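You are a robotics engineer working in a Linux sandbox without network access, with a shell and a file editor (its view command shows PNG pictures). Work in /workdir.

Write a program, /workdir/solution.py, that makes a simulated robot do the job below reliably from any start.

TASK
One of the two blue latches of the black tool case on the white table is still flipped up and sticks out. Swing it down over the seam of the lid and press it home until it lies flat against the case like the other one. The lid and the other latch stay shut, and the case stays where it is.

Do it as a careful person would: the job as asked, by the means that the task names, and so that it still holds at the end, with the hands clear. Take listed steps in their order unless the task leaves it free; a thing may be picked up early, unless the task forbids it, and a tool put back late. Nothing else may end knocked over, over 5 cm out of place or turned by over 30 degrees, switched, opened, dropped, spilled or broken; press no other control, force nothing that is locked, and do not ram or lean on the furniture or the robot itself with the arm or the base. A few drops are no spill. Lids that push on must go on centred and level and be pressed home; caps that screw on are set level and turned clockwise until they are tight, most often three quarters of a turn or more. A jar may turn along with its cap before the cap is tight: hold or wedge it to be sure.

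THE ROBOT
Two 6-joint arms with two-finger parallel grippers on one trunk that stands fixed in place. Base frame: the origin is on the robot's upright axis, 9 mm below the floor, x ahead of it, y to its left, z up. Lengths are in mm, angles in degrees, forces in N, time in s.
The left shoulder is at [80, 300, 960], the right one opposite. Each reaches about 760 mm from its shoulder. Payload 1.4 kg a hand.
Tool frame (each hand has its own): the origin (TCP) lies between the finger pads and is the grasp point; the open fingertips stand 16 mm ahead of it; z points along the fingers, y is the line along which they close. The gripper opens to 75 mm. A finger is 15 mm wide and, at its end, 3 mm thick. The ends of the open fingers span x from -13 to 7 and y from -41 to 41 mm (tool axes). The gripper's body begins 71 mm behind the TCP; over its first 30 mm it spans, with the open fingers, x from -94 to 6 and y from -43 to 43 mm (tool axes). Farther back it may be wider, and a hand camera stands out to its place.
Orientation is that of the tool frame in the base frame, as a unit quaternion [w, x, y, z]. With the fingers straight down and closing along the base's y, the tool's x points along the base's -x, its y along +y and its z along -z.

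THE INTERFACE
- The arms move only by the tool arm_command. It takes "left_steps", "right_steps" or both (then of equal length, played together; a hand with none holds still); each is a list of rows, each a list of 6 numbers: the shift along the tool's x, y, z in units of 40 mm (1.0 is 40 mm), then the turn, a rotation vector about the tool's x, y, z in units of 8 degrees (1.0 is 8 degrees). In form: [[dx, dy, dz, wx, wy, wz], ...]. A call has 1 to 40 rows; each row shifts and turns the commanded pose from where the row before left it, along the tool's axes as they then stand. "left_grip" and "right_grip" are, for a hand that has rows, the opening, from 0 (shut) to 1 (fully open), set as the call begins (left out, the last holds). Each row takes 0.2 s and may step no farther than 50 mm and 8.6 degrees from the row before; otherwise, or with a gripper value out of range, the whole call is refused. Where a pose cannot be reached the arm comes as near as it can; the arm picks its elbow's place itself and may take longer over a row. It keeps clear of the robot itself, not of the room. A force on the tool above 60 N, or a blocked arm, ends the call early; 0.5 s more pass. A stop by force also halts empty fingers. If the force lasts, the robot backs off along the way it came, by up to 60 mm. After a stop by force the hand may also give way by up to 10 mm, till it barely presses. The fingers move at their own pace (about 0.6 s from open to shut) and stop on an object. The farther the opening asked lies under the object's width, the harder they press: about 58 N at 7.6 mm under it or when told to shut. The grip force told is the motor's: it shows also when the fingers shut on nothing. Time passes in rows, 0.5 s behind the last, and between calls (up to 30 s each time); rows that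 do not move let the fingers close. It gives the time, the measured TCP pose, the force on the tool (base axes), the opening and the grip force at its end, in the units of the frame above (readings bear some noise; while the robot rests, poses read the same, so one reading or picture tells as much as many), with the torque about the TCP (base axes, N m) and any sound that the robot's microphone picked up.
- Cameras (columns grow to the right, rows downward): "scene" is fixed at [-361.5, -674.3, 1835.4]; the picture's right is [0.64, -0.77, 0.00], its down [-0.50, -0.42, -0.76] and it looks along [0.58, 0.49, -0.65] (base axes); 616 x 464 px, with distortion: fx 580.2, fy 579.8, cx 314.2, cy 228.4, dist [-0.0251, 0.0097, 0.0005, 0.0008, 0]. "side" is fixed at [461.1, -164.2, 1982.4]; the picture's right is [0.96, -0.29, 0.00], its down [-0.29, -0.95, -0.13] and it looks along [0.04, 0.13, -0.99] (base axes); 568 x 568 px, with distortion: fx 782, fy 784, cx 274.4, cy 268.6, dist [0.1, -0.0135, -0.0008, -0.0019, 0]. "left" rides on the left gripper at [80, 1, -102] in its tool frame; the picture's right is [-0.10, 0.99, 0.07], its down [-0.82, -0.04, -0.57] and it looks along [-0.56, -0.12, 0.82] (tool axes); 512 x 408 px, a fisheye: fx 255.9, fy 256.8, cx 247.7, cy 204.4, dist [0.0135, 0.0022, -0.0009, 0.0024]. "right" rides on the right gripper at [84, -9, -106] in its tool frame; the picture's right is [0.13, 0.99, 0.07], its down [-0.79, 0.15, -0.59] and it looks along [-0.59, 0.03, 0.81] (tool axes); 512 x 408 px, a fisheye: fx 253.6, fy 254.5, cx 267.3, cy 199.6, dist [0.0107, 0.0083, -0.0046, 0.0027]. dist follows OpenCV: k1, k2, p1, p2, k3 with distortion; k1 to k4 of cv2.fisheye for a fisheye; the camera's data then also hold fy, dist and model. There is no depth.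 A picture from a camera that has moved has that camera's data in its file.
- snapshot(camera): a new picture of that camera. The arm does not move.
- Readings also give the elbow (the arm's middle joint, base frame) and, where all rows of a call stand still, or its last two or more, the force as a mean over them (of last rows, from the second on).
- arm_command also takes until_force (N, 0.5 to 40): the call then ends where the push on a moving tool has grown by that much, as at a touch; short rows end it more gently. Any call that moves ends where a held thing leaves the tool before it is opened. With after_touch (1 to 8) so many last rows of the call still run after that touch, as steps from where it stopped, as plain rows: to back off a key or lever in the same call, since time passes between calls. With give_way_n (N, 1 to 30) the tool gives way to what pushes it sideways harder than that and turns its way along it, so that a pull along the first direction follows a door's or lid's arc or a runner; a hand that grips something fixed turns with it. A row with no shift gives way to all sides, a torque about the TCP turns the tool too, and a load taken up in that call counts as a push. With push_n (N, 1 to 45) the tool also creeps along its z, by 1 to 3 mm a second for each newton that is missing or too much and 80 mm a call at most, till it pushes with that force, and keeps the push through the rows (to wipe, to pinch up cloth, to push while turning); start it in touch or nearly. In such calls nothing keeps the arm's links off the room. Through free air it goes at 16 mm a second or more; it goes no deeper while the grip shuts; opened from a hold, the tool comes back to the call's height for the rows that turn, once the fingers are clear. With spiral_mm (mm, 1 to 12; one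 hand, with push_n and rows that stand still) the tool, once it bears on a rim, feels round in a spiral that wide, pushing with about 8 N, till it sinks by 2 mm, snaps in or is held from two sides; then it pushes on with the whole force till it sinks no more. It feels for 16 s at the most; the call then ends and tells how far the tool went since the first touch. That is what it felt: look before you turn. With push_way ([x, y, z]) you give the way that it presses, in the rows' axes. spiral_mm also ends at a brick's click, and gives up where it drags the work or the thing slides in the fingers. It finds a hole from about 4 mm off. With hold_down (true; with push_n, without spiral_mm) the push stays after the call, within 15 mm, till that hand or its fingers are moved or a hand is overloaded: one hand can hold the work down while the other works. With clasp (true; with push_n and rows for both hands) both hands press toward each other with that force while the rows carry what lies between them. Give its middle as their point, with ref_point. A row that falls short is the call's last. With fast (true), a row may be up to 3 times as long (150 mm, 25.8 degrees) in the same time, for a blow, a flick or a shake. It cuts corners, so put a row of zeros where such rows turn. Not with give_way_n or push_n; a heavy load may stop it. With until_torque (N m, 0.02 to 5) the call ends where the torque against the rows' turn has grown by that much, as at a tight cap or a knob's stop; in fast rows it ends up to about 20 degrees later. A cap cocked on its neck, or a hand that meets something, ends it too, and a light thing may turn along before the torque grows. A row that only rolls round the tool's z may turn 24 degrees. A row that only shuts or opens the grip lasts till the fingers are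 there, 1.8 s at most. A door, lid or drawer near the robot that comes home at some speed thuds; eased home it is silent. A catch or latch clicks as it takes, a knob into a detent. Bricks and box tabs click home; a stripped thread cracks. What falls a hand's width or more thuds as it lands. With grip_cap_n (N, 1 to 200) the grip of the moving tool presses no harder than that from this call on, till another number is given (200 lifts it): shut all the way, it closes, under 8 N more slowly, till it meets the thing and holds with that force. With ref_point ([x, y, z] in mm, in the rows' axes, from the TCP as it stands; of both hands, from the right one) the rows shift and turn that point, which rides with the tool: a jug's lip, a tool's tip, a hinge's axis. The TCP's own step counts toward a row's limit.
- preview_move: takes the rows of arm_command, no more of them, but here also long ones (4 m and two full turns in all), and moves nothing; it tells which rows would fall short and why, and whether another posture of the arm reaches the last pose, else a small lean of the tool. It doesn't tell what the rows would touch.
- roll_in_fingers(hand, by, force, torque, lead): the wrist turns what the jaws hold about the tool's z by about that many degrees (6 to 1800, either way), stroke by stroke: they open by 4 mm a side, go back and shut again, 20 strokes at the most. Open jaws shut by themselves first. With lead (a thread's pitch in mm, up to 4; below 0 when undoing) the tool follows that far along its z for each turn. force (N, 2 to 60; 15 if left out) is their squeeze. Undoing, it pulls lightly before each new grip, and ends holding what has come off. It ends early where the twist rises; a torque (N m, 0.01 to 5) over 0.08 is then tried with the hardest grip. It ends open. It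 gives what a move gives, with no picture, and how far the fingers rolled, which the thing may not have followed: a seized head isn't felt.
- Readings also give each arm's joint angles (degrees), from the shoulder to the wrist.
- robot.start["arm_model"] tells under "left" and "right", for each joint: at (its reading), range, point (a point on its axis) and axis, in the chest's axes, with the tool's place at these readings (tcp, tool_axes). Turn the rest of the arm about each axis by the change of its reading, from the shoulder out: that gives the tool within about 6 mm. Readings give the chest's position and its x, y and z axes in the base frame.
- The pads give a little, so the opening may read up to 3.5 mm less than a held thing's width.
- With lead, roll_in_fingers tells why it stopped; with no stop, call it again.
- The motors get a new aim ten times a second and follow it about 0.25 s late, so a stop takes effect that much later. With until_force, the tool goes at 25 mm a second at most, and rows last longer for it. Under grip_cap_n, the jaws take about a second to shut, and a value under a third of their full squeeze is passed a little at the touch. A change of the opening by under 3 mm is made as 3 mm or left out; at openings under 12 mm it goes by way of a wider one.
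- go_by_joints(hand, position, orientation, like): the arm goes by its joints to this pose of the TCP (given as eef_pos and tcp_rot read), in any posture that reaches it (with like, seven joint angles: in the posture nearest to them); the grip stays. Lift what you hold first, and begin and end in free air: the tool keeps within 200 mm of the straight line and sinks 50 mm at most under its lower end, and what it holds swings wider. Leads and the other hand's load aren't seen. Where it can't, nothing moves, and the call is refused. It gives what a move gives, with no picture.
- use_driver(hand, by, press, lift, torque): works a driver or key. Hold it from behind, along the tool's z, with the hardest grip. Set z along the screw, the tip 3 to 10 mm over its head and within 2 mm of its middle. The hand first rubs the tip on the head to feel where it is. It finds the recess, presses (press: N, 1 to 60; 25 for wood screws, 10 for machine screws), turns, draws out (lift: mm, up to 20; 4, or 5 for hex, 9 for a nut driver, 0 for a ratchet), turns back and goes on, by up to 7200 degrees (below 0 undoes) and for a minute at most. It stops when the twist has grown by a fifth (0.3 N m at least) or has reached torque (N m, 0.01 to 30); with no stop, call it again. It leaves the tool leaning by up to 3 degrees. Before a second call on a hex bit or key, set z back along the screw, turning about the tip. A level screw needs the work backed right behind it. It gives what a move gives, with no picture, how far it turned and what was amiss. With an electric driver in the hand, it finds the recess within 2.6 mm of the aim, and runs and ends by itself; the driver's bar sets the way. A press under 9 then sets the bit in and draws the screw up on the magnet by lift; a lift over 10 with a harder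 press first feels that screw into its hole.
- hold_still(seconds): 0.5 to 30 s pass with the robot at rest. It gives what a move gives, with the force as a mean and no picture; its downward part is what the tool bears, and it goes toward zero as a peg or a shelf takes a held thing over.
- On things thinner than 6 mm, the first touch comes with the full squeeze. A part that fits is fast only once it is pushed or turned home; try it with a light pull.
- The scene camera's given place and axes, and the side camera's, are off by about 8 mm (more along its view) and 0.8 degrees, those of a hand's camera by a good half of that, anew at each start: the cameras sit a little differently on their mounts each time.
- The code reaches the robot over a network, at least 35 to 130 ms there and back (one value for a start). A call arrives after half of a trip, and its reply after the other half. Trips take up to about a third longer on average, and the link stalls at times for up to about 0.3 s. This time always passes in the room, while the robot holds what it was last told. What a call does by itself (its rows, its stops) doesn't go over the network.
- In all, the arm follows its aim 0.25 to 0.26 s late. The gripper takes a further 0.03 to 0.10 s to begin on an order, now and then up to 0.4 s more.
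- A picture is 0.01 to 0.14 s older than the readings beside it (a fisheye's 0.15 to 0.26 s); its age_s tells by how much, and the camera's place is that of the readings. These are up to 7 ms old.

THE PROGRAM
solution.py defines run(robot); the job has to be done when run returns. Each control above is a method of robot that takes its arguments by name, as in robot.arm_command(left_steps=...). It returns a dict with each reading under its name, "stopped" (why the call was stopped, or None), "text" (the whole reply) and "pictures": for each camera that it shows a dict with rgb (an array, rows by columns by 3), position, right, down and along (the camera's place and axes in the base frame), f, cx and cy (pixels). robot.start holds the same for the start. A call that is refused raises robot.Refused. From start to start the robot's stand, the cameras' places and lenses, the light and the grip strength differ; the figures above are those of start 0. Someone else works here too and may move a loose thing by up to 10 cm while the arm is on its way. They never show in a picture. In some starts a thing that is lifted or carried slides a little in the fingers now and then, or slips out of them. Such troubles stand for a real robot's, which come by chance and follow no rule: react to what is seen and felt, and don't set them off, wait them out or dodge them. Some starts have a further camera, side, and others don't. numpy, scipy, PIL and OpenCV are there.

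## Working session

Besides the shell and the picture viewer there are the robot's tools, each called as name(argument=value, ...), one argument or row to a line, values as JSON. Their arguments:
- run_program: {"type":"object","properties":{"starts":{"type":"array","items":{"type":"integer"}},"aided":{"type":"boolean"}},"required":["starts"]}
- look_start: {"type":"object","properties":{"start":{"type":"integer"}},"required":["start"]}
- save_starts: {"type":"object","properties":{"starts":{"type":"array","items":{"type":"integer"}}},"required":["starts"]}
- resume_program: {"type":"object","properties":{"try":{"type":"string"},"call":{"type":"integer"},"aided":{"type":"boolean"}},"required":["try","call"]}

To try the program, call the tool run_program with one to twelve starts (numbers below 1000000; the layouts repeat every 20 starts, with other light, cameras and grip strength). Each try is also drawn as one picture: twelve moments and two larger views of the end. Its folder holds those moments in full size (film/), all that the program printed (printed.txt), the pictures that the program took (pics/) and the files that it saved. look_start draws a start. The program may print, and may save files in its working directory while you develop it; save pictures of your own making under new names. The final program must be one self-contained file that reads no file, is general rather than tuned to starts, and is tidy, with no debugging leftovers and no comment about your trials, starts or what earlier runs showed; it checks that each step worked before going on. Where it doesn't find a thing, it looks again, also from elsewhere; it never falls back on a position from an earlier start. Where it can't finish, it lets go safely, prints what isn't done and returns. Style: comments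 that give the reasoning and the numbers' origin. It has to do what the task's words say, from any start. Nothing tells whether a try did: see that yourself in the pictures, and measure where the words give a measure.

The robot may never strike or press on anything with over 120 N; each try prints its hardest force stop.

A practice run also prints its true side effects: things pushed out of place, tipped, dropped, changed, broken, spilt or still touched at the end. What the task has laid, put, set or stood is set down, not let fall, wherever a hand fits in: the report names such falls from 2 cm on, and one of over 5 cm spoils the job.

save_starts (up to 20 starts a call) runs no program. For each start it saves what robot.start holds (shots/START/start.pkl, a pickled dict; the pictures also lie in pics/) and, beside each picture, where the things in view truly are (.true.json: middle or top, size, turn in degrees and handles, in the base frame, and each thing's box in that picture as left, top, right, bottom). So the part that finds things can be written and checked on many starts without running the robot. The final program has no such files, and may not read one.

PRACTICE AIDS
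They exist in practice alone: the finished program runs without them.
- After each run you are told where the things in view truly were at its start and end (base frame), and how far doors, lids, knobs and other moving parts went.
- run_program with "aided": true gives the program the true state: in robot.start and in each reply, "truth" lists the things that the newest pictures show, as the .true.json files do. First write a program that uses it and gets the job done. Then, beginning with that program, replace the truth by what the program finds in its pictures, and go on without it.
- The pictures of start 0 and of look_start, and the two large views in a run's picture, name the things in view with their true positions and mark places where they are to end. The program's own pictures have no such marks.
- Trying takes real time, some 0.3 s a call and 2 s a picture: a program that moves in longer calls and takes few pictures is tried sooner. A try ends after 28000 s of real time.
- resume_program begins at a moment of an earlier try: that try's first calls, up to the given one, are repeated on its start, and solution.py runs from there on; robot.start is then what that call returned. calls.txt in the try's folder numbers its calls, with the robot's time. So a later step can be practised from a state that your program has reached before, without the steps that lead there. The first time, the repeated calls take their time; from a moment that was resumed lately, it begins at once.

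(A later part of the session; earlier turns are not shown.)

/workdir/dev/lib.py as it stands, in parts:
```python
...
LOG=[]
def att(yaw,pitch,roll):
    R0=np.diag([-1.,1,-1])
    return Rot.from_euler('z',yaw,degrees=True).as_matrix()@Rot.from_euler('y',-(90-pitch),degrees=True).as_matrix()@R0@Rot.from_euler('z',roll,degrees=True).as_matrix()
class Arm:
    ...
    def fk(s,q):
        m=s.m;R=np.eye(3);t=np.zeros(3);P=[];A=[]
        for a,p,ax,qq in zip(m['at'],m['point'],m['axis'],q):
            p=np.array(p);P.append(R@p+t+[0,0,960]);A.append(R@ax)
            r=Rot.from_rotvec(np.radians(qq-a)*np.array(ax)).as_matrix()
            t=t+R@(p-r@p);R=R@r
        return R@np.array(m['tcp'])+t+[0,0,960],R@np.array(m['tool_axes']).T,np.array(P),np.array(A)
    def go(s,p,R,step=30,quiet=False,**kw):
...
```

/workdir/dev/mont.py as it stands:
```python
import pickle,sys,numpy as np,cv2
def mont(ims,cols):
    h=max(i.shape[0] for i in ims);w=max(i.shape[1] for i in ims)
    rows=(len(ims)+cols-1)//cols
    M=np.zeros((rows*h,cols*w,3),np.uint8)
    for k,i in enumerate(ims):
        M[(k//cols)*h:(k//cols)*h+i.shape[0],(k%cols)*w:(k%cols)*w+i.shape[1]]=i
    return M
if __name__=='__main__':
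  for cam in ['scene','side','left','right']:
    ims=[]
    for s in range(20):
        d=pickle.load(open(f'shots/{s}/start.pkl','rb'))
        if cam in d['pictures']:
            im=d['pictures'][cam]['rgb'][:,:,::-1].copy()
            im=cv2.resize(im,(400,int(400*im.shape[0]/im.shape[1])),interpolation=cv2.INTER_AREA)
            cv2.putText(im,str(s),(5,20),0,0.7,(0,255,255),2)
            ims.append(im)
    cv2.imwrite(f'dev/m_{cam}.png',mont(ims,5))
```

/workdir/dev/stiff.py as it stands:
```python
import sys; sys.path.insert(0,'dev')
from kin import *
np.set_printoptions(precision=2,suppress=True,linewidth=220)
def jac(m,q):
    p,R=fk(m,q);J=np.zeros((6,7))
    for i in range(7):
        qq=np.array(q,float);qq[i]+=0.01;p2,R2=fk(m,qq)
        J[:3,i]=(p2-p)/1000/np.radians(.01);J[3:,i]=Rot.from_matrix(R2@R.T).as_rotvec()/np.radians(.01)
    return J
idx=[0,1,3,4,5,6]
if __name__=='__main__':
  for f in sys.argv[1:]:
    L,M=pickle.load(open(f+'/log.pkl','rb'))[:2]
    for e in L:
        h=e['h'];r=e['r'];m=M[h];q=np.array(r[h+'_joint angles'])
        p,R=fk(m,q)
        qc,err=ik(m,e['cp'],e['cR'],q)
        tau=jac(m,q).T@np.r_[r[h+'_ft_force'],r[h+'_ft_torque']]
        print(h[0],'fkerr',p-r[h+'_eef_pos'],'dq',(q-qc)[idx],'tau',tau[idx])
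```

```bash
cd /workdir; cat >> dev/lib.py <<'E'
K=np.array([80,80,80,80,10,10,10.])
def loaded(a,q,F):
    p,R,P,A=a.fk(q)
    tip=p+R@[-3,0,16]
    tau=np.einsum('ij,ij->i',A,np.cross(tip-P,F))/1000
    return a.fk(q+np.degrees(tau/K))[:2]
E
cat dev/lib.py > solution.py; cat >> solution.py <<'E'
def run(robot):
    T=[t for t in robot.start['truth'] if 'left' in t['name']][0]
    P=np.array(T['pivot']);ax=np.array(T['axis']);ax/=np.linalg.norm(ax)
    n=np.cross([0,0,1],ax);up=np.array([0,0,1.])
    yaw=np.degrees(np.arctan2(-n[1],-n[0]))
    a=Arm(robot,'left');b=Arm(robot,'right')
    def snap(c):
        r=robot.snapshot(camera=c);print('   ',[(t['now'],t['pivot']) for t in r['truth'] if 'left' in t['name']])
        return [t['now'] for t in r['truth'] if 'left' in t['name']]
    for h in (a,b):
        p=h.p.copy();p[2]=1020;p[0]-=10
        h.go(p,h.R,quiet=True,**{h.h+'_grip':0})
    H=P-35*n-130*ax+22*up
    Rb=att(np.degrees(np.arctan2(H[1]+300,H[0]-60)),28,0)
    b.go(H+70*up+100*n-16*Rb[:,2],Rb,quiet=True)
    b.go(H+30*up-16*Rb[:,2],Rb,quiet=True)
    b.go(H-20*up-16*Rb[:,2],Rb,step=5)
    qb=b.q.copy()
    for f in [10,20,30]:
        b.go(*loaded(b,qb,-f*up),step=15)
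    R=att(yaw-12,36,-80)
    tip=lambda o,z:P+o*n+z*up-16*R[:,2]
    a.go(tip(110,70),R,quiet=True)
    a.go(tip(36,25),R,quiet=True)
    for th in [80,65,50,35,20,10]:
        t=np.radians(th)
        a.go(tip(37*np.sin(t)+8*np.cos(t),-37*np.cos(t)+8*np.sin(t)-5),R,step=5,quiet=True)
    a.go(tip(5,-42),R,step=2);snap('left')
    qa=a.q.copy()
    for f in [8,12,16,20,24,28,32,36]:
        a.go(*loaded(a,qa,-f*n-0.4*f*up),step=5)
        s=snap('left')
        if s and s[0]<1.5: break
    snap('right');snap('side')
    a.go(*loaded(a,qa,0*up),step=15,quiet=True)
    a.go(tip(60,10),R,quiet=True);snap('left')
    for f in [20,10,0]:
        b.go(*loaded(b,qb,-f*up),step=15,quiet=True)
    b.go(H+70*up+100*n-16*Rb[:,2],Rb)
    pickle.dump((LOG,robot.start['arm_model']),open('log.pkl','wb'))
E
```

```text
(no output)
```

run_program(
  starts=[1,2,3,7],
  aided=true,
)

```text
start 1: the program ran to its end; ended at 52 s after 43 calls; force stops 0; side effects: none; picture: runs/005_start1/film.png
truly, at the start (base frame, mm): tool case left latch middle [607.0, 105.0, 978.0], turned to 80.0 degrees (shut 0.0, open 80.0); tool case right latch middle [649.0, -133.0, 953.0], turned to -0.0 degrees (shut 0.0, open 80.0)
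truly, at the end (base frame, mm): tool case left latch middle [658.0, 115.0, 953.0], turned to 4.8 degrees (shut 0.0, open 80.0); tool case right latch middle [659.0, -125.0, 953.0], turned to -0.0 degrees (shut 0.0, open 80.0); tool case lid middle [818.0, -7.0, 987.0], turned to -0.0 degrees (shut 0.0, open 60.0); tool case middle [797.0, -6.0, 930.0], turned -90.0 degrees
truly, parts that move: tool case left latch turns from 0 (shut) to 80 (open) degrees: 80 at the start, 3.3 to 80 on the way, 4.8 at the end; tool case right latch turns from 0 (shut) to 80 (open) degrees: -0 at the start, -0 to -0 on the way, -0 at the end; tool case lid turns from 0 (shut) to 60 (open) degrees: -0 at the start, -0 to -0 on the way, -0 at the end
r 10.3 p [ 672.8  -20.3 1013.7] err [ 7.7  5.8 24.2] [ 1.7 -3.9 -0.1] F [4.  2.  2.9]  
r 12.2 p [ 669.5  -20.5 1008.6] err [ 40.3  19.2 110.3] [  7.9 -17.6   0.1] F [0.2 1.1 9.5]  
r 15.1 p [ 674.7  -20.  1020.6] err [111.1  49.8 213. ] [ 17.8 -39.   -0.2] F [-7.4 -3.2 -1.9] stopped in row 8 (right hand): the arm was blocked (hand on something outside); the commanded pose is now the measured one ['stops so far: 1', 'stopped in row 8 (right hand): the arm was blocked (hand on something outside); the commanded pose is now the measured one']
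r 17.2 p [ 678.9  -17.4 1008.7] err [194.   88.5 261.3] [ 23.9 -52.4   0. ] F [-9.2 -4.7  7.9]  ['stops so far: 1']
l 29.7 p [613.1 103.5 954.3] err [-3.1 -5.   6.9] [-0.9 -0.8 -0.8] F [-8.9  1.   2.4]  ['stops so far: 1']
    [(3.8, [634.0, 107.0, 980.0])]
l 31.3 p [615.9 105.9 953.9] err [-13.2 -19.6   1.7] [-1.4  1.8 -4.2] F [-9.  -0.4  3.8]  ['stops so far: 1']
    [(3.3, [636.0, 108.0, 980.0])]
l 32.5 p [627.3 117.6 953.9] err [ -9.4 -19.3   2.2] [-1.6  0.8 -4. ] F [-7.7 -0.7  3.6]  ['stops so far: 1']
    [(3.6, [648.0, 111.0, 980.0])]
l 33.7 p [634.7 129.2 953.8] err [ -9.1 -19.3   2.4] [-1.5  0.9 -3.7] F [-12.9   1.7   2.7]  ['stops so far: 1']
    [(3.5, [656.0, 113.0, 980.0])]
l 34.9 p [646.1 155.7 952.9] err [-4.3 -4.6  1.8] [-0.6  0.6 -1.2] F [-4.4  0.6  1.4]  ['stops so far: 1']
    [(4.9, [663.0, 115.0, 980.0])]
l 36.1 p [654.  170.8 946.9] err [-2.6 -1.6 -4.1] [-0.   0.6 -0.6] F [-3.8  0.3  0.3]  ['stops so far: 1']
    [(4.9, [663.0, 115.0, 980.0])]
l 37.4 p [655.6 180.2 939.9] err [ -6.7  -4.4 -11.1] [ 0.3  2.1 -1.1] F [-5.8  0.8  1.5]  ['stops so far: 1']
    [(4.8, [663.0, 115.0, 980.0])]
l 38.6 p [662.8 195.4 941.3] err [-4.7 -1.5 -9.8] [ 0.1  1.7 -0.8] F [-4.   0.9  0.7]  ['stops so far: 1']
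    [(4.8, [663.0, 115.0, 980.0])]
l 39.8 p [670.  207.7 946.2] err [-2.3 -1.7 -5.1] [ 0.   0.6 -0.9] F [-4.7  0.3  1.7]  ['stops so far: 1']
    [(4.8, [663.0, 115.0, 980.0])]
    [(4.8, [663.0, 115.0, 980.0])]
    [(4.8, [663.0, 115.0, 980.0])]
    [(4.8, [663.0, 114.0, 980.0])]
r 51.9 p [ 515.5  -56.2 1225.9] err [-49.9 -23.2 146.4] [ 16.5 -35.3   0.1] F [4.8 1.2 1.8]  ['stops so far: 1']

start 2: the program ran to its end; ended at 54 s after 43 calls; force stops 0; side effects: none; picture: runs/005_start2/film.png
truly, at the start (base frame, mm): tool case left latch middle [598.0, 78.0, 981.0], turned to 80.0 degrees (shut 0.0, open 80.0); tool case right latch middle [635.0, -160.0, 956.0], turned to -0.0 degrees (shut 0.0, open 80.0)
truly, at the end (base frame, mm): tool case left latch middle [659.0, 91.0, 956.0], turned to 5.0 degrees (shut 0.0, open 80.0); tool case right latch middle [654.0, -149.0, 956.0], turned to -0.0 degrees (shut 0.0, open 80.0); tool case lid middle [817.0, -34.0, 990.0], turned to -0.0 degrees (shut 0.0, open 60.0); tool case middle [796.0, -33.0, 933.0], turned -92.0 degrees
truly, parts that move: tool case left latch turns from 0 (shut) to 80 (open) degrees: 80 at the start, 4.8 to 80 on the way, 5 at the end; tool case right latch turns from 0 (shut) to 80 (open) degrees: -0 at the start, -0 to -0 on the way, -0 at the end; tool case lid turns from 0 (shut) to 60 (open) degrees: -0 at the start, -0 to -0 on the way, -0 at the end
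r 10.0 p [ 658.8  -51.5 1010.7] err [ 5.4  3.  18.2] [ 1.1 -2.6 -0.1] F [4.5 2.  2.5]  
r 12.0 p [ 654.5  -52.4 1005.6] err [ 41.1  17.4 105. ] [  7.2 -17.4   0.2] F [-5.4 -2.3  8.3]  
r 14.2 p [653.5 -52.6 998.4] err [106.8  44.9 183.2] [ 14.7 -35.    0.1] F [ 1.   0.2 18.8]  
r 16.2 p [ 653.5  -52.5 1008.8] err [185.7  77.9 249.3] [ 23.8 -56.2  -0.1] F [-14.9  -5.8  -1.1] stopped in row 7 (right hand): the arm was blocked (hand on something outside); the commanded pose is now the measured one ['stops so far: 1', 'stopped in row 7 (right hand): the arm was blocked (hand on something outside); the commanded pose is now the measured one']
l 29.9 p [609.   76.6 965.1] err [ 1.8 -4.2 14.7] [-1.5 -1.2 -0.2] F [-7.2  1.8  2.5]  ['stops so far: 1']
    [(4.8, [636.0, 82.0, 983.0])]
l 31.8 p [617.7  88.3 965.5] err [ -7.6 -10.6   3.9] [-0.9  0.9 -2. ] F [-9.4  1.1  0.6]  ['stops so far: 1']
    [(4.8, [644.0, 85.0, 983.0])]
l 33.1 p [628.4 101.4 965.9] err [-4.5 -9.3  5.9] [-1.1  0.5 -1.7] F [-3.1 -0.4  2.3]  ['stops so far: 1']
    [(4.8, [655.0, 90.0, 983.0])]
l 34.5 p [637.5 116.7 965.4] err [-2.7 -5.9  6.8] [-1.2  0.1 -1.4] F [-2.5  0.2  2.6]  ['stops so far: 1']
    [(4.8, [663.0, 93.0, 983.0])]
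l 35.9 p [644.2 131.  965.6] err [-2.7 -3.8  8.4] [-0.6  0.1 -0.7] F [-5.4  1.8  2. ]  ['stops so far: 1']
    [(5.0, [667.0, 95.0, 983.0])]
l 37.2 p [650.6 144.4 957.3] err [-2.7 -2.8  1.4] [-0.3  0.8 -0.7] F [-5.4  2.4  0.4]  ['stops so far: 1']
    [(5.0, [667.0, 95.0, 983.0])]
l 38.6 p [656.8 156.6 956.4] err [-2.3 -3.1  1.7] [-0.   0.5 -0.6] F [-1.1  0.   0.7]  ['stops so far: 1']
    [(5.0, [667.0, 95.0, 983.0])]
l 40.0 p [661.3 170.2 953. ] err [-3.1 -2.2 -0.6] [ 0.1  1.  -0.4] F [-4.6  1.7 -0.2]  ['stops so far: 1']
    [(5.0, [668.0, 95.0, 983.0])]
l 41.3 p [667.1 181.4 954.3] err [-2.2 -3.9  1.7] [-0.1  0.6 -0.6] F [-4.4  1.3  0.9]  ['stops so far: 1']
    [(5.0, [668.0, 95.0, 983.0])]
    [(5.0, [668.0, 95.0, 983.0])]
    [(5.0, [668.0, 95.0, 983.0])]
    [(5.0, [664.0, 91.0, 983.0])]
r 53.8 p [ 444.5 -104.5 1259. ] err [-109.   -45.   176.5] [ 22.2 -52.3   0.3] F [6.5 2.7 2.5]  ['stops so far: 1']

start 3: the program ran to its end; ended at 52 s after 43 calls; force stops 0; side effects: none; picture: runs/005_start3/film.png
truly, at the start (base frame, mm): tool case left latch middle [567.0, -86.0, 965.0], turned to 80.0 degrees (shut 0.0, open 80.0); tool case right latch middle [563.0, -327.0, 940.0], turned to -0.0 degrees (shut 0.0, open 80.0)
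truly, at the end (base frame, mm): tool case left latch middle [629.0, -76.0, 940.0], turned to 5.0 degrees (shut 0.0, open 80.0); tool case right latch middle [579.0, -310.0, 940.0], turned to -0.0 degrees (shut 0.0, open 80.0); tool case middle [740.0, -223.0, 916.0], turned -103.0 degrees; tool case lid middle [760.0, -228.0, 974.0], turned to -0.0 degrees (shut 0.0, open 60.0)
truly, parts that move: tool case left latch turns from 0 (shut) to 80 (open) degrees: 80 at the start, 4.5 to 80 on the way, 5 at the end; tool case right latch turns from 0 (shut) to 80 (open) degrees: -0 at the start, -0 to -0 on the way, -0 at the end; tool case lid turns from 0 (shut) to 60 (open) degrees: -0 at the start, -0 to -0 on the way, -0 at the end
r 9.7 p [ 608.4 -221.3 1006.9] err [ 9.   2.7 31.4] [ 0.7 -4.6 -0.2] F [ 0.  -0.1  3.7]  
r 11.6 p [ 606.1 -220.7 1002.3] err [48.4  7.5 92.3] [  2.7 -18.7   0.2] F [-2.5  0.2  8.7]  
r 13.6 p [ 600.  -221.5  992.5] err [114.3  17.2 156.6] [  5.3 -35.7   0.2] F [-1.9  0.5 17.9]  
r 15.5 p [ 605.6 -220.4 1006.4] err [204.2  30.5 216.1] [  8.8 -59.4  -0.2] F [-8.1 -0.7  2.2] stopped in row 7 (right hand): the arm was blocked (hand on something outside); the commanded pose is now the measured one ['stops so far: 1', 'stopped in row 7 (right hand): the arm was blocked (hand on something outside); the commanded pose is now the measured one']
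l 28.3 p [568.9 -88.8 950.4] err [-6.8 -4.4 17. ] [-1.3 -0.1 -0.8] F [-9.4  6.8  3.5]  ['stops so far: 1']
    [(4.5, [596.0, -89.0, 966.0])]
l 30.1 p [572.1 -85.3 950.7] err [-21.4 -20.9   6.9] [-1.2  2.  -4.9] F [-8.5  1.8  4. ]  ['stops so far: 1']
    [(4.6, [598.0, -89.0, 966.0])]
l 31.6 p [588.  -72.9 950.2] err [-16.9 -21.3   9.5] [-2.4  1.3 -4.3] F [-8.5  1.9  3.4]  ['stops so far: 1']
    [(4.6, [613.0, -83.0, 966.0])]
l 33.0 p [602.3 -60.7 949.9] err [-13.4 -22.3  12.1] [-2.4  0.2 -4. ] F [-6.5  1.3  3. ]  ['stops so far: 1']
    [(4.6, [626.0, -79.0, 966.0])]
l 34.5 p [612.  -50.3 949.8] err [-14.1 -25.5  14.9] [-2.6  0.  -4.2] F [-5.4 -0.1  4.5]  ['stops so far: 1']
    [(4.6, [633.0, -77.0, 966.0])]
l 35.9 p [633.4 -12.3 930.6] err [-2.4 -1.5 -1.6] [-0.2  0.7 -0.4] F [-7.1  4.2  1. ]  ['stops so far: 1']
    [(5.0, [634.0, -77.0, 966.0])]
l 37.4 p [642.6   0.3 931. ] err [-2.4 -3.1  1.4] [-0.4  0.5 -0.7] F [-1.9  1.4  1.2]  ['stops so far: 1']
    [(5.0, [634.0, -77.0, 966.0])]
l 38.8 p [651.3  14.6 924.2] err [-2.4 -3.4 -2.9] [ 0.1  0.7 -0.6] F [-4.9  2.9  1.2]  ['stops so far: 1']
    [(5.0, [634.0, -77.0, 966.0])]
l 40.3 p [659.8  29.3 926.5] err [-1.9 -3.6  1.9] [-0.2  0.3 -0.8] F [ 1.4 -1.9  1.6]  ['stops so far: 1']
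    [(5.0, [634.0, -77.0, 966.0])]
    [(5.0, [634.0, -77.0, 966.0])]
    [(5.0, [634.0, -77.0, 966.0])]
    [(5.0, [634.0, -77.0, 966.0])]
r 52.2 p [ 431.2 -226.  1230.1] err [-68.9 -13.  164.6] [  8.7 -54.4   0.2] F [4.7 1.2 0.5]  ['stops so far: 1']

start 7: the program ran to its end; ended at 40 s after 29 calls; force stops 0; side effects: none; picture: runs/005_start7/film.png
truly, at the start (base frame, mm): tool case left latch middle [572.0, 37.0, 974.0], turned to 80.0 degrees (shut 0.0, open 80.0); tool case right latch middle [602.0, -202.0, 950.0], turned to -0.0 degrees (shut 0.0, open 80.0)
truly, at the end (base frame, mm): tool case left latch middle [601.0, 40.0, 950.0], turned to 0.0 degrees (shut 0.0, open 80.0); tool case right latch middle [605.0, -200.0, 950.0], turned to -0.0 degrees (shut 0.0, open 80.0); tool case lid middle [762.0, -78.0, 984.0], turned to -0.0 degrees (shut 0.0, open 60.0); tool case middle [741.0, -79.0, 926.0], turned -89.0 degrees
truly, parts that move: tool case left latch turns from 0 (shut) to 80 (open) degrees: 80 at the start, 0 to 80 on the way, 0 at the end; tool case right latch turns from 0 (shut) to 80 (open) degrees: -0 at the start, -0 to -0 on the way, -0 at the end; tool case lid turns from 0 (shut) to 60 (open) degrees: -0 at the start, -0 to -0 on the way, -0 at the end
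r 9.5 p [ 628.3  -93.  1003.8] err [ 3.7  2.7 18.3] [ 0.9 -2.4 -0.1] F [1.9 1.4 3.2]  
r 11.4 p [624.8 -93.5 999. ] err [44.9 16.7 97.9] [  6.5 -17.7   0.2] F [-1.5 -0.1  8.6]  
r 13.7 p [624.  -93.  992.2] err [112.3  42.2 169.4] [ 12.9 -35.2  -0. ] F [ 2.2  0.6 19.2]  
r 15.5 p [ 628.7  -91.  1002.4] err [196.8  73.3 229.1] [ 21.2 -56.9  -0.1] F [-5.5 -2.   1.9] stopped in row 7 (right hand): the arm was blocked (hand on something outside); the commanded pose is now the measured one ['stops so far: 1', 'stopped in row 7 (right hand): the arm was blocked (hand on something outside); the commanded pose is now the measured one']
l 28.6 p [578.3  37.7 941.7] err [-3.  -2.5 -1.7] [-0.6  0.8 -0.1] F [-5.8  1.7 -0.8]  ['stops so far: 1']
    [(4.2, [599.0, 38.0, 976.0])]
l 30.4 p [586.3  44.5 941.1] err [-11.6 -15.8  -0.4] [-1.1  1.9 -3.2] F [-6.7  0.3 -0.9]  ['heard: click', 'stops so far: 1']
    [(0.2, [604.0, 40.0, 976.0])]
    [(0.2, [604.0, 40.0, 976.0])]
    [(0.2, [604.0, 40.0, 976.0])]
    [(0.0, [604.0, 40.0, 976.0])]
r 40.5 p [ 435.  -133.4 1249.7] err [-89.6 -34.7 174.2] [ 19.9 -52.6   0.1] F [3.9 2.4 1.6]  ['stops so far: 1']
```

```bash
cd /workdir; python3 - <<'E'
import pickle
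L,M=pickle.load(open('runs/005_start7/log.pkl','rb'))
for e in L:
    r=e['r']
    print(e['h'],r['time_s'],[ (t['now'],t['pivot']) for t in r.get('truth',[]) if 'left' in t['name']], {k:v for k,v in r.items() if not k.startswith(('left_','right_','chest','t','pic'))})
E
python3 dev/stiff.py runs/005_start7 | sed -n 5,9p;python3 dev/stiff.py runs/005_start1 | sed -n 5,9p
```

```text
left 0.8 [(80.0, [599.0, 38.0, 976.0])] {'stopped': None, "left joints allow a turn about the tool's z of": [80.0, -170.0]}
right 2.3 [(80.0, [599.0, 38.0, 976.0])] {'stopped': None, "right joints allow a turn about the tool's z of": [140.0, -100.0]}
right 5.6 [(80.0, [599.0, 38.0, 976.0])] {'stopped': None, "right joints allow a turn about the tool's z of": [110.0, -120.0]}
right 6.9 [(80.0, [599.0, 38.0, 976.0])] {'stopped': None, "right joints allow a turn about the tool's z of": [120.0, -120.0]}
right 9.5 [(80.0, [599.0, 38.0, 976.0])] {'stopped': None, "right joints allow a turn about the tool's z of": [120.0, -120.0]}
right 11.4 [(80.0, [599.0, 38.0, 976.0])] {'stopped': None, "right joints allow a turn about the tool's z of": [120.0, -120.0]}
right 13.7 [(79.9, [599.0, 38.0, 976.0])] {'stopped': None, "right joints allow a turn about the tool's z of": [120.0, -120.0]}
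right 15.5 [(79.9, [599.0, 38.0, 976.0])] {'stopped': 'stopped in row 7 (right hand): the arm was blocked (hand on something outside); the commanded pose is now the measured one', "right joints allow a turn about the tool's z of": [120.0, -120.0], 'stops so far': 1, 'stopped in row 7 (right hand)': 'the arm was blocked (hand on something outside); the commanded pose is now the measured one'}
left 19.4 [(79.9, [599.0, 38.0, 976.0])] {'stopped': None, "left joints allow a turn about the tool's z of": [220.0, -20.0], 'stops so far': 1}
left 20.6 [(79.9, [599.0, 38.0, 976.0])] {'stopped': None, "left joints allow a turn about the tool's z of": [210.0, -20.0], 'stops so far': 1}
left 22.3 [(79.9, [599.0, 38.0, 976.0])] {'stopped': None, "left joints allow a turn about the tool's z of": [210.0, -20.0], 'stops so far': 1}
left 23.3 [(73.9, [599.0, 38.0, 976.0])] {'stopped': None, "left joints allow a turn about the tool's z of": [210.0, -20.0], 'stops so far': 1}
left 24.2 [(62.0, [599.0, 38.0, 976.0])] {'stopped': None, "left joints allow a turn about the tool's z of": [210.0, -20.0], 'stops so far': 1}
left 25.2 [(42.7, [599.0, 38.0, 976.0])] {'stopped': None, "left joints allow a turn about the tool's z of": [210.0, -20.0], 'stops so far': 1}
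left 26.1 [(26.0, [599.0, 38.0, 976.0])] {'stopped': None, "left joints allow a turn about the tool's z of": [210.0, -20.0], 'stops so far': 1}
left 27.1 [(16.5, [599.0, 38.0, 976.0])] {'stopped': None, "left joints allow a turn about the tool's z of": [210.0, -20.0], 'stops so far': 1}
left 28.6 [(4.2, [599.0, 38.0, 976.0])] {'stopped': None, "left joints allow a turn about the tool's z of": [210.0, -20.0], 'stops so far': 1}
left 30.4 [(0.2, [604.0, 40.0, 976.0])] {'stopped': None, "left joints allow a turn about the tool's z of": [210.0, -20.0], 'heard': 'click', 'stops so far': 1}
left 31.5 [(0.2, [604.0, 40.0, 976.0])] {'stopped': None, "left joints allow a turn about the tool's z of": [210.0, -20.0], 'stops so far': 1}
left 32.6 [(0.0, [604.0, 40.0, 976.0])] {'stopped': None, "left joints allow a turn about the tool's z of": [210.0, -20.0], 'stops so far': 1}
right 34.6 [(0.0, [604.0, 40.0, 976.0])] {'stopped': None, "right joints allow a turn about the tool's z of": [110.0, -110.0], 'stops so far': 1}
right 36.8 [(0.0, [604.0, 40.0, 976.0])] {'stopped': None, "right joints allow a turn about the tool's z of": [110.0, -110.0], 'stops so far': 1}
right 38.9 [(0.0, [604.0, 40.0, 976.0])] {'stopped': None, "right joints allow a turn about the tool's z of": [110.0, -110.0], 'stops so far': 1}
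right 40.5 [(0.0, [604.0, 40.0, 976.0])] {'stopped': None, "right joints allow a turn about the tool's z of": [110.0, -110.0], 'stops so far': 1}
r fkerr [-0.25  0.35 -0.34] dq [ 0.2  -0.87 -0.82 -0.82  0.2   0.2 ] tau [ 0.4  -1.73 -1.8  -0.91 -0.14  0.08]
r fkerr [0.01 0.2  0.54] dq [ -0.    -4.5   -2.82 -11.64  -0.19  -0.09] tau [ 0.22 -5.2  -3.69 -1.61 -0.04  0.03]
r fkerr [0.15 0.04 0.72] dq [  0.1   -8.1   -6.63 -22.88   0.03   0.01] tau [ -0.12 -11.23  -9.06  -4.18   0.03   0.01]
r fkerr [ 0.46 -0.46 -0.09] dq [  0.   -13.    -8.65 -39.02  -0.16   0.22] tau [-0.   -1.22  0.36  0.58 -0.02  0.07]
l fkerr [-0.17  0.1  -0.07] dq [-0.95  0.33 -0.54  0.95 -1.21 -0.05] tau [-0.66 -0.03  1.59  1.24  0.22 -0.31]
r fkerr [-0.32  0.36  0.24] dq [ 0.35 -0.28 -1.76 -2.15  0.6   0.2 ] tau [ 0.06 -1.77 -1.96 -1.31  0.01  0.03]
r fkerr [-0.36  0.47 -0.53] dq [  0.1   -4.79  -3.06 -11.49  -0.06  -0.2 ] tau [ 0.59 -6.27 -4.48 -2.1  -0.13  0.05]
r fkerr [-0.14  0.38 -0.2 ] dq [  0.   -10.19  -5.82 -26.87   0.28  -0.01] tau [ 0.13  0.63  1.66  1.32 -0.03 -0.01]
r fkerr [ 0.16  0.09 -0.12] dq [ -0.    -4.88 -29.99 -22.66   0.22  -0.11] tau [-0.35 -5.8  -2.6  -0.02  0.14 -0.02]
l fkerr [0.26 0.22 0.69] dq [-0.35 -0.05  0.09  0.04 -0.49 -0.4 ] tau [-0.05 -0.51 -0.51 -0.18 -0.02 -0.02]
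```

```bash
cd /workdir; cat > dev/dims.py <<'E'
import sys; sys.path.insert(0,'dev')
import pickle,json,numpy as np,cv2
from scipy.optimize import least_squares
from mont import mont
np.set_printoptions(precision=2,suppress=True,linewidth=220)
def project(c,X):
    Y=(X-c['position'])@np.array([c['right'],c['down'],c['along']]).T
    Km=np.array([[c['f'],0,c['cx']],[0,c['fy'],c['cy']],[0,0,1]])
    if c['model']=='fisheye':
        return cv2.fisheye.projectPoints(Y[None],np.zeros(3),np.zeros(3),Km,np.array(c['dist']))[0][0]
    return cv2.projectPoints(Y,np.zeros(3),np.zeros(3),Km,np.array(c['dist']))[0][:,0]
def boxes(P,yaw,th,D):
    w,s0,L,h0,h1,lt,lh=D
    n=-np.array([np.cos(yaw),np.sin(yaw),0]);u=np.array([-np.sin(yaw),np.cos(yaw),0]);up=np.array([0,0,1])
    sd=np.sin(th)*n-np.cos(th)*up;hd=np.cos(th)*n+np.sin(th)*up
    return [np.array([P+a*u+s*sd+h*hd for a in(-w/2,w/2) for s in S for h in H]) for S,H in [((s0,L),(h0,h1)),((L-lt,L),(h0,lh))]]
def sdist(poly,pts):
    h=poly[cv2.convexHull(poly.astype(np.float32),returnPoints=False)[:,0]]
    e=np.roll(h,-1,0)-h;nn=np.c_[e[:,1],-e[:,0]];nn/=np.linalg.norm(nn,axis=1)[:,None]
    return ((pts[:,None]-h[None])*nn[None]).sum(2).max(1)
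obs=[]
for s in range(20):
    d=pickle.load(open(f'shots/{s}/start.pkl','rb'))
    for cam in['scene','side']:
        c=d['pictures'][cam]
        for t in json.load(open(f'shots/{s}/pics/000_{cam}.true.json'))['things']:
            if 'box' not in t: continue
            P=np.array(t['pivot']);ax=t['axis'];yaw=np.arctan2(-ax[0],ax[1])
            if (c['position']-P)@[np.cos(yaw),np.sin(yaw),0]>-60: continue
            b=t['box']
            if min(b)<8 or b[2]>c['rgb'].shape[1]-8 or b[3]>c['rgb'].shape[0]-8: continue
            im=c['rgb'][b[1]-7:b[3]+7,b[0]-7:b[2]+7].astype(np.float32)
            bl=im[...,2]-im[...,0]
            bl=cv2.resize(bl,None,fx=4,fy=4,interpolation=cv2.INTER_CUBIC)
            bg=np.median(bl[0]);hi=np.percentile(bl[bl>bg+0.5*(bl.max()-bg)],30)
            m=(bl>(bg+hi)/2).astype(np.uint8)
            ct=max(cv2.findContours(m,0,1)[0],key=len)[::4,0]
            pts=(ct+.5)/4-.5+[b[0]-7,b[1]-7]
            obs.append((c,P,yaw,np.radians(t['now']),pts,s,cam))
print(len(obs))
def res1(o,D,sh):
    c,P,yaw,th,pts=o[:5]
    return np.min([sdist(project(c,B)+sh[:2],pts) for B in boxes(P,yaw+sh[2]/57,th,D)],0)
D0=np.array([48,0,54,1,5,4,14.])
sh=[np.r_[o[4].mean(0)-np.vstack([project(o[0],B) for B in boxes(*o[1:4],D0)][:1]).mean(0),0] for o in obs]
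D=D0
for it in range(12):
    sh=[least_squares(lambda x:np.r_[res1(o,D,x),x[2]],s0,loss='soft_l1').x for o,s0 in zip(obs,sh)]
    D=least_squares(lambda D:np.r_[np.concatenate([res1(o,D,x) for o,x in zip(obs,sh)]),10*((D[1]+D[2])/2-26.6),10*((D[3]+D[4])/2-3.1)],D,loss='soft_l1',f_scale=.5).x
print(D)
print(np.array([res1(o,D,x).std() for o,x in zip(obs,sh)]))
print(np.array(sh).std(0))
E
python3 dev/dims.py
```

```text
49
[49.49  1.19 52.34  0.62  4.15  1.31 15.29]
[0.25 0.25 0.23 0.3  0.22 0.18 0.23 0.24 0.31 0.27 0.22 0.24 0.24 0.29 0.25 0.26 0.23 0.39 0.28 0.23 0.18 0.24 0.26 0.27 0.21 0.2  0.22 0.31 0.29 0.25 0.26 0.22 0.29 0.21 0.26 0.21 0.25 0.35 0.35 0.21 0.16 0.36 0.32
 0.27 0.26 0.2  0.22 0.23 0.25]
[4.5  3.84 0.31]
```

```bash
cd /workdir; cat >> dev/lib.py <<'E'
def ik(a,p,R,q):
    q=np.array(q,float)
    for i in range(60):
        pp,RR,P,A=a.fk(q)
        e=np.r_[p-pp,200*Rot.from_matrix(R@RR.T).as_rotvec()]
        if np.linalg.norm(e)<.05:break
        J=np.vstack([np.cross(A,pp-P).T,200*A.T])
        d=np.degrees(np.linalg.solve(J.T@J+25*np.eye(7),J.T@e))
        q+=d*min(1,15/np.abs(d).max())
    return q
E
cat dev/lib.py > solution.py; cat >> solution.py <<'E'
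def run(robot):
    T=[t for t in robot.start['truth'] if 'left' in t['name']][0]
    P=np.array(T['pivot']);ax=np.array(T['axis']);ax/=np.linalg.norm(ax)
    n=np.cross([0,0,1],ax);up=np.array([0,0,1.])
    yaw=np.degrees(np.arctan2(-n[1],-n[0]))
    a=Arm(robot,'left');b=Arm(robot,'right')
    S=[]
    def snap(c,tag):
        r=robot.snapshot(camera=c);S.append((tag,r,a.r))
    def tr(r):
        t=[t for t in r['truth'] if 'left' in t['name']]
        return (t[0]['now'],round(-(t[0]['pivot']-P)@n,1)) if t else (99,0)
    p=a.p.copy();p[2]=1020;p[0]-=10
    a.go(p,a.R,quiet=True,left_grip=0)
    R=att(yaw-5,38,-88)
    tip=lambda o,z,u=0:P+o*n+z*up+u*ax-R@[-3,0,16]
    a.go(tip(120,90,30),R,quiet=True);snap('left','far')
    a.go(tip(70,60,40),R,quiet=True);snap('left','mid')
    a.go(tip(36,40),R,quiet=True);snap('left','near')
    for th in [80,50,20]:
        t=np.radians(th)
        a.go(tip(32*np.sin(t)+8*np.cos(t),-32*np.cos(t)+8*np.sin(t)-4),R,step=6,quiet=True)
    a.go(tip(8,-34),R,step=3,quiet=True);snap('left','down')
    def rel(): 
        d=a.p+a.R@[-3,0,16]-P
        return np.array([d@n,d@ax,d[2]])
    print('down',rel(),tr(a.r))
    for f,d in [(2,3),(2,5),(3,7),(4,9),(5,11),(6,13),(7,15),(8,17),(9,19),(10,20),(12,22),(14,24),(16,26),(18,27),(20,28)]:
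        o,u,z=rel()
        qa=ik(a,tip(o,z),R,a.q)
        r=a.go(*loaded(a,qa,-f*n-d*up),step=5,quiet=True)
        print(f,d,rel(),a.F,tr(r),r.get('heard',''),r['stopped'] or '')
        if r.get('heard') or tr(r)[1]>8 or r['stopped']: break
    snap('left','press');snap('side','press')
    if not r['stopped']:
        a.go(*loaded(a,qa,0*up),step=15,quiet=True)
        a.go(tip(40,-10,20),R,quiet=True);snap('left','after')
        a.go(tip(70,20,40),R,quiet=True);snap('left','after2')
    pickle.dump((LOG,robot.start['arm_model'],S),open('log.pkl','wb'))
E
```

```text
(no output)
```

run_program(
  starts=[1,2,3,5,8,9,12,13],
  aided=true,
)

```text
start 1: the program ran to its end; ended at 26 s after 25 calls; force stops 0; side effects: none; picture: runs/006_start1/film.png
truly, at the start (base frame, mm): tool case left latch middle [607.0, 105.0, 978.0], turned to 80.0 degrees (shut 0.0, open 80.0); tool case right latch middle [649.0, -133.0, 953.0], turned to -0.0 degrees (shut 0.0, open 80.0)
truly, at the end (base frame, mm): tool case left latch middle [631.0, 107.0, 953.0], turned to 0.0 degrees (shut 0.0, open 80.0); tool case lid middle [799.0, -1.0, 987.0], turned to -0.0 degrees (shut 0.0, open 60.0); tool case middle [778.0, -3.0, 930.0], turned -86.0 degrees; tool case right latch middle [649.0, -133.0, 953.0], turned to -0.0 degrees (shut 0.0, open 80.0)
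truly, parts that move: tool case left latch turns from 0 (shut) to 80 (open) degrees: 80 at the start, 0 to 80 on the way, 0 at the end; tool case right latch turns from 0 (shut) to 80 (open) degrees: -0 at the start, -0 to -0 on the way, -0 at the end; tool case lid turns from 0 (shut) to 60 (open) degrees: -0 at the start, -0 to -0 on the way, -0 at the end
down [  9.2   0.9 -30.3] (4.9, np.float64(0.0))
2 3 [  9.5   3.  -34.8] [-0.9 -0.9  1.4] (4.8, np.float64(0.0))  
2 5 [  9.4   2.9 -36.1] [-2.3  0.7  4.9] (4.3, np.float64(0.0))  
3 7 [  8.7   3.1 -37.5] [-4.7  1.5  6.7] (4.0, np.float64(0.0))  
4 9 [  8.4   2.9 -38.5] [-3.  -0.5  8.3] (3.6, np.float64(0.0))  
5 11 [  8.4   3.3 -39.8] [-6.2  0.3 10.6] (3.1, np.float64(0.0))  
6 13 [  7.3   3.7 -42. ] [-5.1  0.  11.5] (0.6, np.float64(0.0)) click

start 2: the program ran to its end; ended at 31 s after 27 calls; force stops 0; side effects: none; picture: runs/006_start2/film.png
truly, at the start (base frame, mm): tool case left latch middle [598.0, 78.0, 981.0], turned to 80.0 degrees (shut 0.0, open 80.0); tool case right latch middle [635.0, -160.0, 956.0], turned to -0.0 degrees (shut 0.0, open 80.0)
truly, at the end (base frame, mm): tool case left latch middle [629.0, 82.0, 956.0], turned to 5.0 degrees (shut 0.0, open 80.0); tool case lid middle [794.0, -33.0, 990.0], turned to -0.0 degrees (shut 0.0, open 60.0); tool case right latch middle [639.0, -158.0, 956.0], turned to -0.0 degrees (shut 0.0, open 80.0); tool case middle [773.0, -34.0, 933.0], turned -88.0 degrees
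truly, parts that move: tool case left latch turns from 0 (shut) to 80 (open) degrees: 80 at the start, 4.3 to 80 on the way, 5 at the end; tool case right latch turns from 0 (shut) to 80 (open) degrees: -0 at the start, -0 to -0 on the way, -0 at the end; tool case lid turns from 0 (shut) to 60 (open) degrees: -0 at the start, -0 to -0 on the way, -0 at the end
down [ 12.   -1.4 -27.4] (4.8, np.float64(1.0))
2 3 [ 12.   -0.9 -28.2] [-2.2 -0.4  2.5] (4.8, np.float64(1.0))  
2 5 [ 12.4  -1.  -29.2] [-3.   0.7  3.4] (4.9, np.float64(1.0))  
3 7 [ 12.1  -1.2 -30.7] [-3.3 -0.5  7. ] (4.5, np.float64(1.0))  
4 9 [ 12.2  -0.8 -31.8] [-4.9  1.6  7.9] (4.5, np.float64(2.0))  
5 11 [ 12.2  -0.8 -33. ] [-3.3  0.4 10.3] (4.4, np.float64(2.0))  
6 13 [ 12.1  -0.1 -34.8] [-6.6  0.7 10.7] (4.3, np.float64(3.0))  
7 15 [ 10.7   0.3 -36.2] [-4.8 -0.7 14.4] (4.3, np.float64(4.0))  
8 17 [  6.8   1.3 -37.1] [-5.4  0.  14.6] (4.3, np.float64(9.1))

start 3: the program ran to its end; ended at 33 s after 28 calls; force stops 0; side effects: case latch left is still touched; picture: runs/006_start3/film.png
truly, at the start (base frame, mm): tool case left latch middle [567.0, -86.0, 965.0], turned to 80.0 degrees (shut 0.0, open 80.0); tool case right latch middle [563.0, -327.0, 940.0], turned to -0.0 degrees (shut 0.0, open 80.0)
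truly, at the end (base frame, mm): tool case left latch middle [613.0, -83.0, 940.0], turned to 5.1 degrees (shut 0.0, open 80.0); tool case middle [730.0, -226.0, 916.0], turned -100.0 degrees; tool case lid middle [750.0, -229.0, 974.0], turned to -0.0 degrees (shut 0.0, open 60.0); tool case right latch middle [573.0, -320.0, 940.0], turned to -0.0 degrees (shut 0.0, open 80.0)
truly, parts that move: tool case left latch turns from 0 (shut) to 80 (open) degrees: 80 at the start, 3.5 to 80 on the way, 5.1 at the end; tool case right latch turns from 0 (shut) to 80 (open) degrees: -0 at the start, -0 to -0 on the way, -0 at the end; tool case lid turns from 0 (shut) to 60 (open) degrees: -0 at the start, -0 to -0 on the way, -0 at the end
down [ 13.7  -2.7 -24.3] (4.8, np.float64(0.0))
2 3 [ 14.1  -2.5 -24.6] [ 2.6 -4.7  3.9] (4.7, np.float64(0.0))  
2 5 [ 14.9  -3.  -26.1] [-4.1  1.4  2.9] (4.9, np.float64(0.0))  
3 7 [ 14.9  -3.4 -27.2] [ 0.9 -2.8  7.2] (4.5, np.float64(0.0))  
4 9 [ 15.6  -3.2 -28.5] [-1.9 -2.5  9.2] (4.5, np.float64(0.0))  
5 11 [ 16.3  -2.9 -30.3] [-6.2  1.1 10.2] (4.5, np.float64(0.0))  
6 13 [ 17.1  -2.7 -31.9] [-6.4  1.  11.2] (4.3, np.float64(0.0))  
7 15 [ 17.7  -2.7 -33.2] [-4.8 -0.1 14.6] (4.3, np.float64(0.0))  
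8 17 [ 17.9  -3.4 -34.3] [-5.5 -0.7 16. ] (4.1, np.float64(0.0))  
9 19 [ 18.4  -3.  -35.8] [-6.3 -0.8 17.3] (4.0, np.float64(0.0))  
10 20 [ 19.3  -2.1 -38.2] [-5.7 -1.9 18.4] (3.9, np.float64(0.0))  
12 22 [ 19.3  -2.2 -40.4] [-10.    0.6  20. ] (3.6, np.float64(1.0))  
14 24 [ 19.   -1.3 -45.9] [-8.9 -3.2 22.2] (3.6, np.float64(1.0))  
16 26 [ 14.8  -0.7 -48.1] [-9.9 -0.6 22.7] (3.5, np.float64(5.9))  
18 27 [ -8.7   1.3 -23.7] [-9.6  7.6  2.8] (4.8, np.float64(24.3))  stopped in row 3 (left hand): the arm was blocked (hand on something outside); the commanded pose is now the measured one

start 5: the program ran to its end; ended at 27 s after 25 calls; force stops 0; side effects: none; picture: runs/006_start5/film.png
truly, at the start (base frame, mm): tool case left latch middle [596.0, 55.0, 966.0], turned to 80.0 degrees (shut 0.0, open 80.0); tool case right latch middle [642.0, -182.0, 941.0], turned to -0.0 degrees (shut 0.0, open 80.0)
truly, at the end (base frame, mm): tool case left latch middle [620.0, 57.0, 941.0], turned to -0.0 degrees (shut 0.0, open 80.0); tool case lid middle [789.0, -48.0, 976.0], turned to -0.0 degrees (shut 0.0, open 60.0); tool case middle [768.0, -50.0, 918.0], turned -85.0 degrees; tool case right latch middle [642.0, -182.0, 941.0], turned to -0.0 degrees (shut 0.0, open 80.0)
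truly, parts that move: tool case left latch turns from 0 (shut) to 80 (open) degrees: 80 at the start, -0 to 80 on the way, -0 at the end; tool case right latch turns from 0 (shut) to 80 (open) degrees: -0 at the start, -0 to -0 on the way, -0 at the end; tool case lid turns from 0 (shut) to 60 (open) degrees: -0 at the start, -0 to -0 on the way, -0 at the end
down [  9.9  -1.6 -28.8] (4.9, np.float64(0.0))
2 3 [ 11.3   4.2 -34.5] [-0.9 -0.4  1.3] (4.8, np.float64(0.0))  
2 5 [ 11.    3.7 -36.1] [-1.3  0.7  4.1] (4.1, np.float64(0.0))  
3 7 [ 10.8   4.1 -37.4] [-5.7  1.7  6.7] (3.8, np.float64(0.0))  
4 9 [ 10.4   4.3 -38.1] [-4.6  1.   7.6] (3.2, np.float64(0.0))  
5 11 [  9.6   4.7 -39.4] [-3.8 -0.2 10.8] (1.7, np.float64(0.0))  
6 13 [  9.    5.  -41.7] [-7.8  2.2 11.8] (-0.0, np.float64(0.0)) click

start 8: the program ran to its end; ended at 27 s after 26 calls; force stops 0; side effects: none; picture: runs/006_start8/film.png
truly, at the start (base frame, mm): tool case left latch middle [587.0, 123.0, 968.0], turned to 80.0 degrees (shut 0.0, open 80.0); tool case right latch middle [636.0, -113.0, 943.0], turned to -0.0 degrees (shut 0.0, open 80.0)
truly, at the end (base frame, mm): tool case left latch middle [611.0, 126.0, 943.0], turned to 0.0 degrees (shut 0.0, open 80.0); tool case lid middle [782.0, 23.0, 977.0], turned to -0.0 degrees (shut 0.0, open 60.0); tool case middle [761.0, 21.0, 920.0], turned -84.0 degrees; tool case right latch middle [636.0, -113.0, 943.0], turned to -0.0 degrees (shut 0.0, open 80.0)
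truly, parts that move: tool case left latch turns from 0 (shut) to 80 (open) degrees: 80 at the start, 0 to 80 on the way, 0 at the end; tool case right latch turns from 0 (shut) to 80 (open) degrees: -0 at the start, -0 to -0 on the way, -0 at the end; tool case lid turns from 0 (shut) to 60 (open) degrees: -0 at the start, -0 to -0 on the way, -0 at the end
down [ 12.2  -1.8 -29.2] (3.9, np.float64(0.0))
2 3 [ 12.7  -1.7 -29.8] [ 0.8 -0.6  3. ] (4.1, np.float64(0.0))  
2 5 [ 13.   -1.9 -31.2] [-1.1 -0.5  4.2] (3.8, np.float64(0.0))  
3 7 [ 12.8  -1.6 -32. ] [ 0.3 -1.   7.4] (3.6, np.float64(0.0))  
4 9 [ 12.8  -1.5 -33.1] [-0.8 -1.4  9. ] (3.5, np.float64(0.0))  
5 11 [ 13.3  -1.2 -34.4] [-2.9 -1.1  8.8] (3.4, np.float64(0.0))  
6 13 [ 13.7  -1.  -36.1] [-2.9 -1.7 12. ] (2.8, np.float64(0.0))  
7 15 [ 12.3  -0.9 -38. ] [-5.3 -0.9 12.8] (0.5, np.float64(0.0)) click

start 9: the program ran to its end; ended at 27 s after 25 calls; force stops 0; side effects: none; picture: runs/006_start9/film.png
truly, at the start (base frame, mm): tool case left latch middle [619.0, 5.0, 964.0], turned to 80.0 degrees (shut 0.0, open 80.0); tool case right latch middle [618.0, -236.0, 939.0], turned to -0.0 degrees (shut 0.0, open 80.0)
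truly, at the end (base frame, mm): tool case left latch middle [655.0, 4.0, 940.0], turned to 4.8 degrees (shut 0.0, open 80.0); tool case right latch middle [625.0, -234.0, 939.0], turned to -0.0 degrees (shut 0.0, open 80.0); tool case lid middle [798.0, -137.0, 974.0], turned to -0.0 degrees (shut 0.0, open 60.0); tool case middle [778.0, -134.0, 916.0], turned -98.0 degrees
truly, parts that move: tool case left latch turns from 0 (shut) to 80 (open) degrees: 80 at the start, 3.4 to 80 on the way, 4.8 at the end; tool case right latch turns from 0 (shut) to 80 (open) degrees: -0 at the start, -0 to -0 on the way, -0 at the end; tool case lid turns from 0 (shut) to 60 (open) degrees: -0 at the start, -0 to -0 on the way, -0 at the end
down [  9.1   0.2 -29.2] (4.7, np.float64(0.0))
2 3 [ 13.4   5.9 -42.2] [-2.9  0.7  0.4] (4.7, np.float64(0.0))  
2 5 [ 10.4   3.9 -44.4] [-5.5  2.1  4.3] (3.9, np.float64(2.0))  
3 7 [  9.8   5.3 -45.3] [-3.1  0.9  6.8] (3.7, np.float64(2.0))  
4 9 [  8.4   5.5 -46.2] [-6.5  3.1  6.6] (3.6, np.float64(4.0))  
5 11 [  5.2   6.4 -47.8] [-5.2  1.6  9.7] (3.5, np.float64(7.0))  
6 13 [ -0.4   8.2 -49.2] [-3.1 -0.7 11.6] (3.4, np.float64(12.8))

start 12: the program ran to its end; ended at 38 s after 32 calls; force stops 0; side effects: none; picture: runs/006_start12/film.png
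truly, at the start (base frame, mm): tool case left latch middle [623.0, 8.0, 970.0], turned to 80.0 degrees (shut 0.0, open 80.0); tool case right latch middle [630.0, -233.0, 945.0], turned to -0.0 degrees (shut 0.0, open 80.0)
truly, at the end (base frame, mm): tool case left latch middle [656.0, 6.0, 945.0], turned to 5.0 degrees (shut 0.0, open 80.0); tool case lid middle [804.0, -130.0, 979.0], turned to -0.0 degrees (shut 0.0, open 60.0); tool case right latch middle [633.0, -233.0, 945.0], turned to -0.0 degrees (shut 0.0, open 80.0); tool case middle [783.0, -127.0, 921.0], turned -96.0 degrees
truly, parts that move: tool case left latch turns from 0 (shut) to 80 (open) degrees: 80 at the start, 3.3 to 80 on the way, 5 at the end; tool case right latch turns from 0 (shut) to 80 (open) degrees: -0 at the start, -0 to -0 on the way, -0 at the end; tool case lid turns from 0 (shut) to 60 (open) degrees: -0 at the start, -0 to -0 on the way, -0 at the end
down [  9.9  -1.  -25. ] (4.9, np.float64(0.0))
2 3 [ 10.3  -0.1 -25.8] [-5.   3.   0.3] (5.0, np.float64(0.0))  
2 5 [ 10.5  -0.1 -26.8] [-4.5  2.5  2.6] (4.9, np.float64(0.0))  
3 7 [ 10.1   0.1 -28.2] [ 1.1 -2.4  7.3] (4.5, np.float64(0.0))  
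4 9 [ 10.2   0.2 -29.6] [-1.2 -1.7  9.4] (4.5, np.float64(0.0))  
5 11 [ 10.4   0.2 -31. ] [-4.3  0.4 11.6] (4.3, np.float64(0.0))  
6 13 [ 11.    0.7 -33.2] [-9.3  1.8 11.4] (4.2, np.float64(0.0))  
7 15 [ 10.9   0.8 -34.4] [-4.6  0.2 15.4] (3.8, np.float64(0.0))  
8 17 [ 11.3   0.6 -35.8] [-9.5  3.  17.6] (3.8, np.float64(0.0))  
9 19 [ 11.5   0.9 -36.9] [-7.1  0.3 17.8] (3.7, np.float64(0.0))  
10 20 [ 11.4   0.8 -37.3] [-6.8  1.2 20.3] (3.6, np.float64(0.0))  
12 22 [ 11.9   1.9 -41.8] [-10.1   0.1  20.7] (3.4, np.float64(1.0))  
14 24 [ 11.2   2.4 -47.7] [-6.8 -0.8 22.6] (3.3, np.float64(2.0))  
16 26 [  2.7   3.5 -48.9] [-8.7 -0.1 23.6] (3.4, np.float64(11.0))

start 13: the program ran to its end; ended at 29 s after 27 calls; force stops 0; side effects: none; picture: runs/006_start13/film.png
truly, at the start (base frame, mm): tool case left latch middle [566.0, 51.0, 976.0], turned to 80.0 degrees (shut 0.0, open 80.0)
truly, at the end (base frame, mm): tool case left latch middle [600.0, 50.0, 952.0], turned to 5.0 degrees (shut 0.0, open 80.0); tool case right latch middle [590.0, -190.0, 952.0], turned to -0.0 degrees (shut 0.0, open 80.0); tool case lid middle [755.0, -78.0, 986.0], turned to -0.0 degrees (shut 0.0, open 60.0); tool case middle [734.0, -77.0, 928.0], turned -93.0 degrees
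truly, parts that move: tool case left latch turns from 0 (shut) to 80 (open) degrees: 80 at the start, 3.7 to 80 on the way, 5 at the end; tool case right latch turns from 0 (shut) to 80 (open) degrees: -0 at the start, -0 to -0 on the way, -0 at the end; tool case lid turns from 0 (shut) to 60 (open) degrees: -0 at the start, -0 to -0 on the way, -0 at the end
down [  9.8  -1.  -30.4] (5.0, np.float64(0.0))
2 3 [ 12.5   5.3 -40.3] [-1.4 -0.5  1.9] (5.0, np.float64(0.0))  
2 5 [ 11.    5.5 -42.1] [ 1.3 -1.4  5.2] (4.5, np.float64(0.0))  
3 7 [ 11.1   5.  -43. ] [-3.   1.6  6.8] (4.3, np.float64(0.0))  
4 9 [ 10.8   6.1 -44.1] [-5.8  1.5  7.4] (4.1, np.float64(0.0))  
5 11 [ 10.6   6.1 -44.9] [-3.6  0.4 11.1] (3.9, np.float64(0.0))  
6 13 [  8.7   6.7 -46.6] [-5.5  1.4 13. ] (3.8, np.float64(3.0))  
7 15 [  5.8   7.  -47.5] [-5.3  1.6 14.4] (3.7, np.float64(6.0))  
8 17 [  0.7   7.2 -48.5] [-6.   2.  15.4] (3.8, np.float64(12.0))
```

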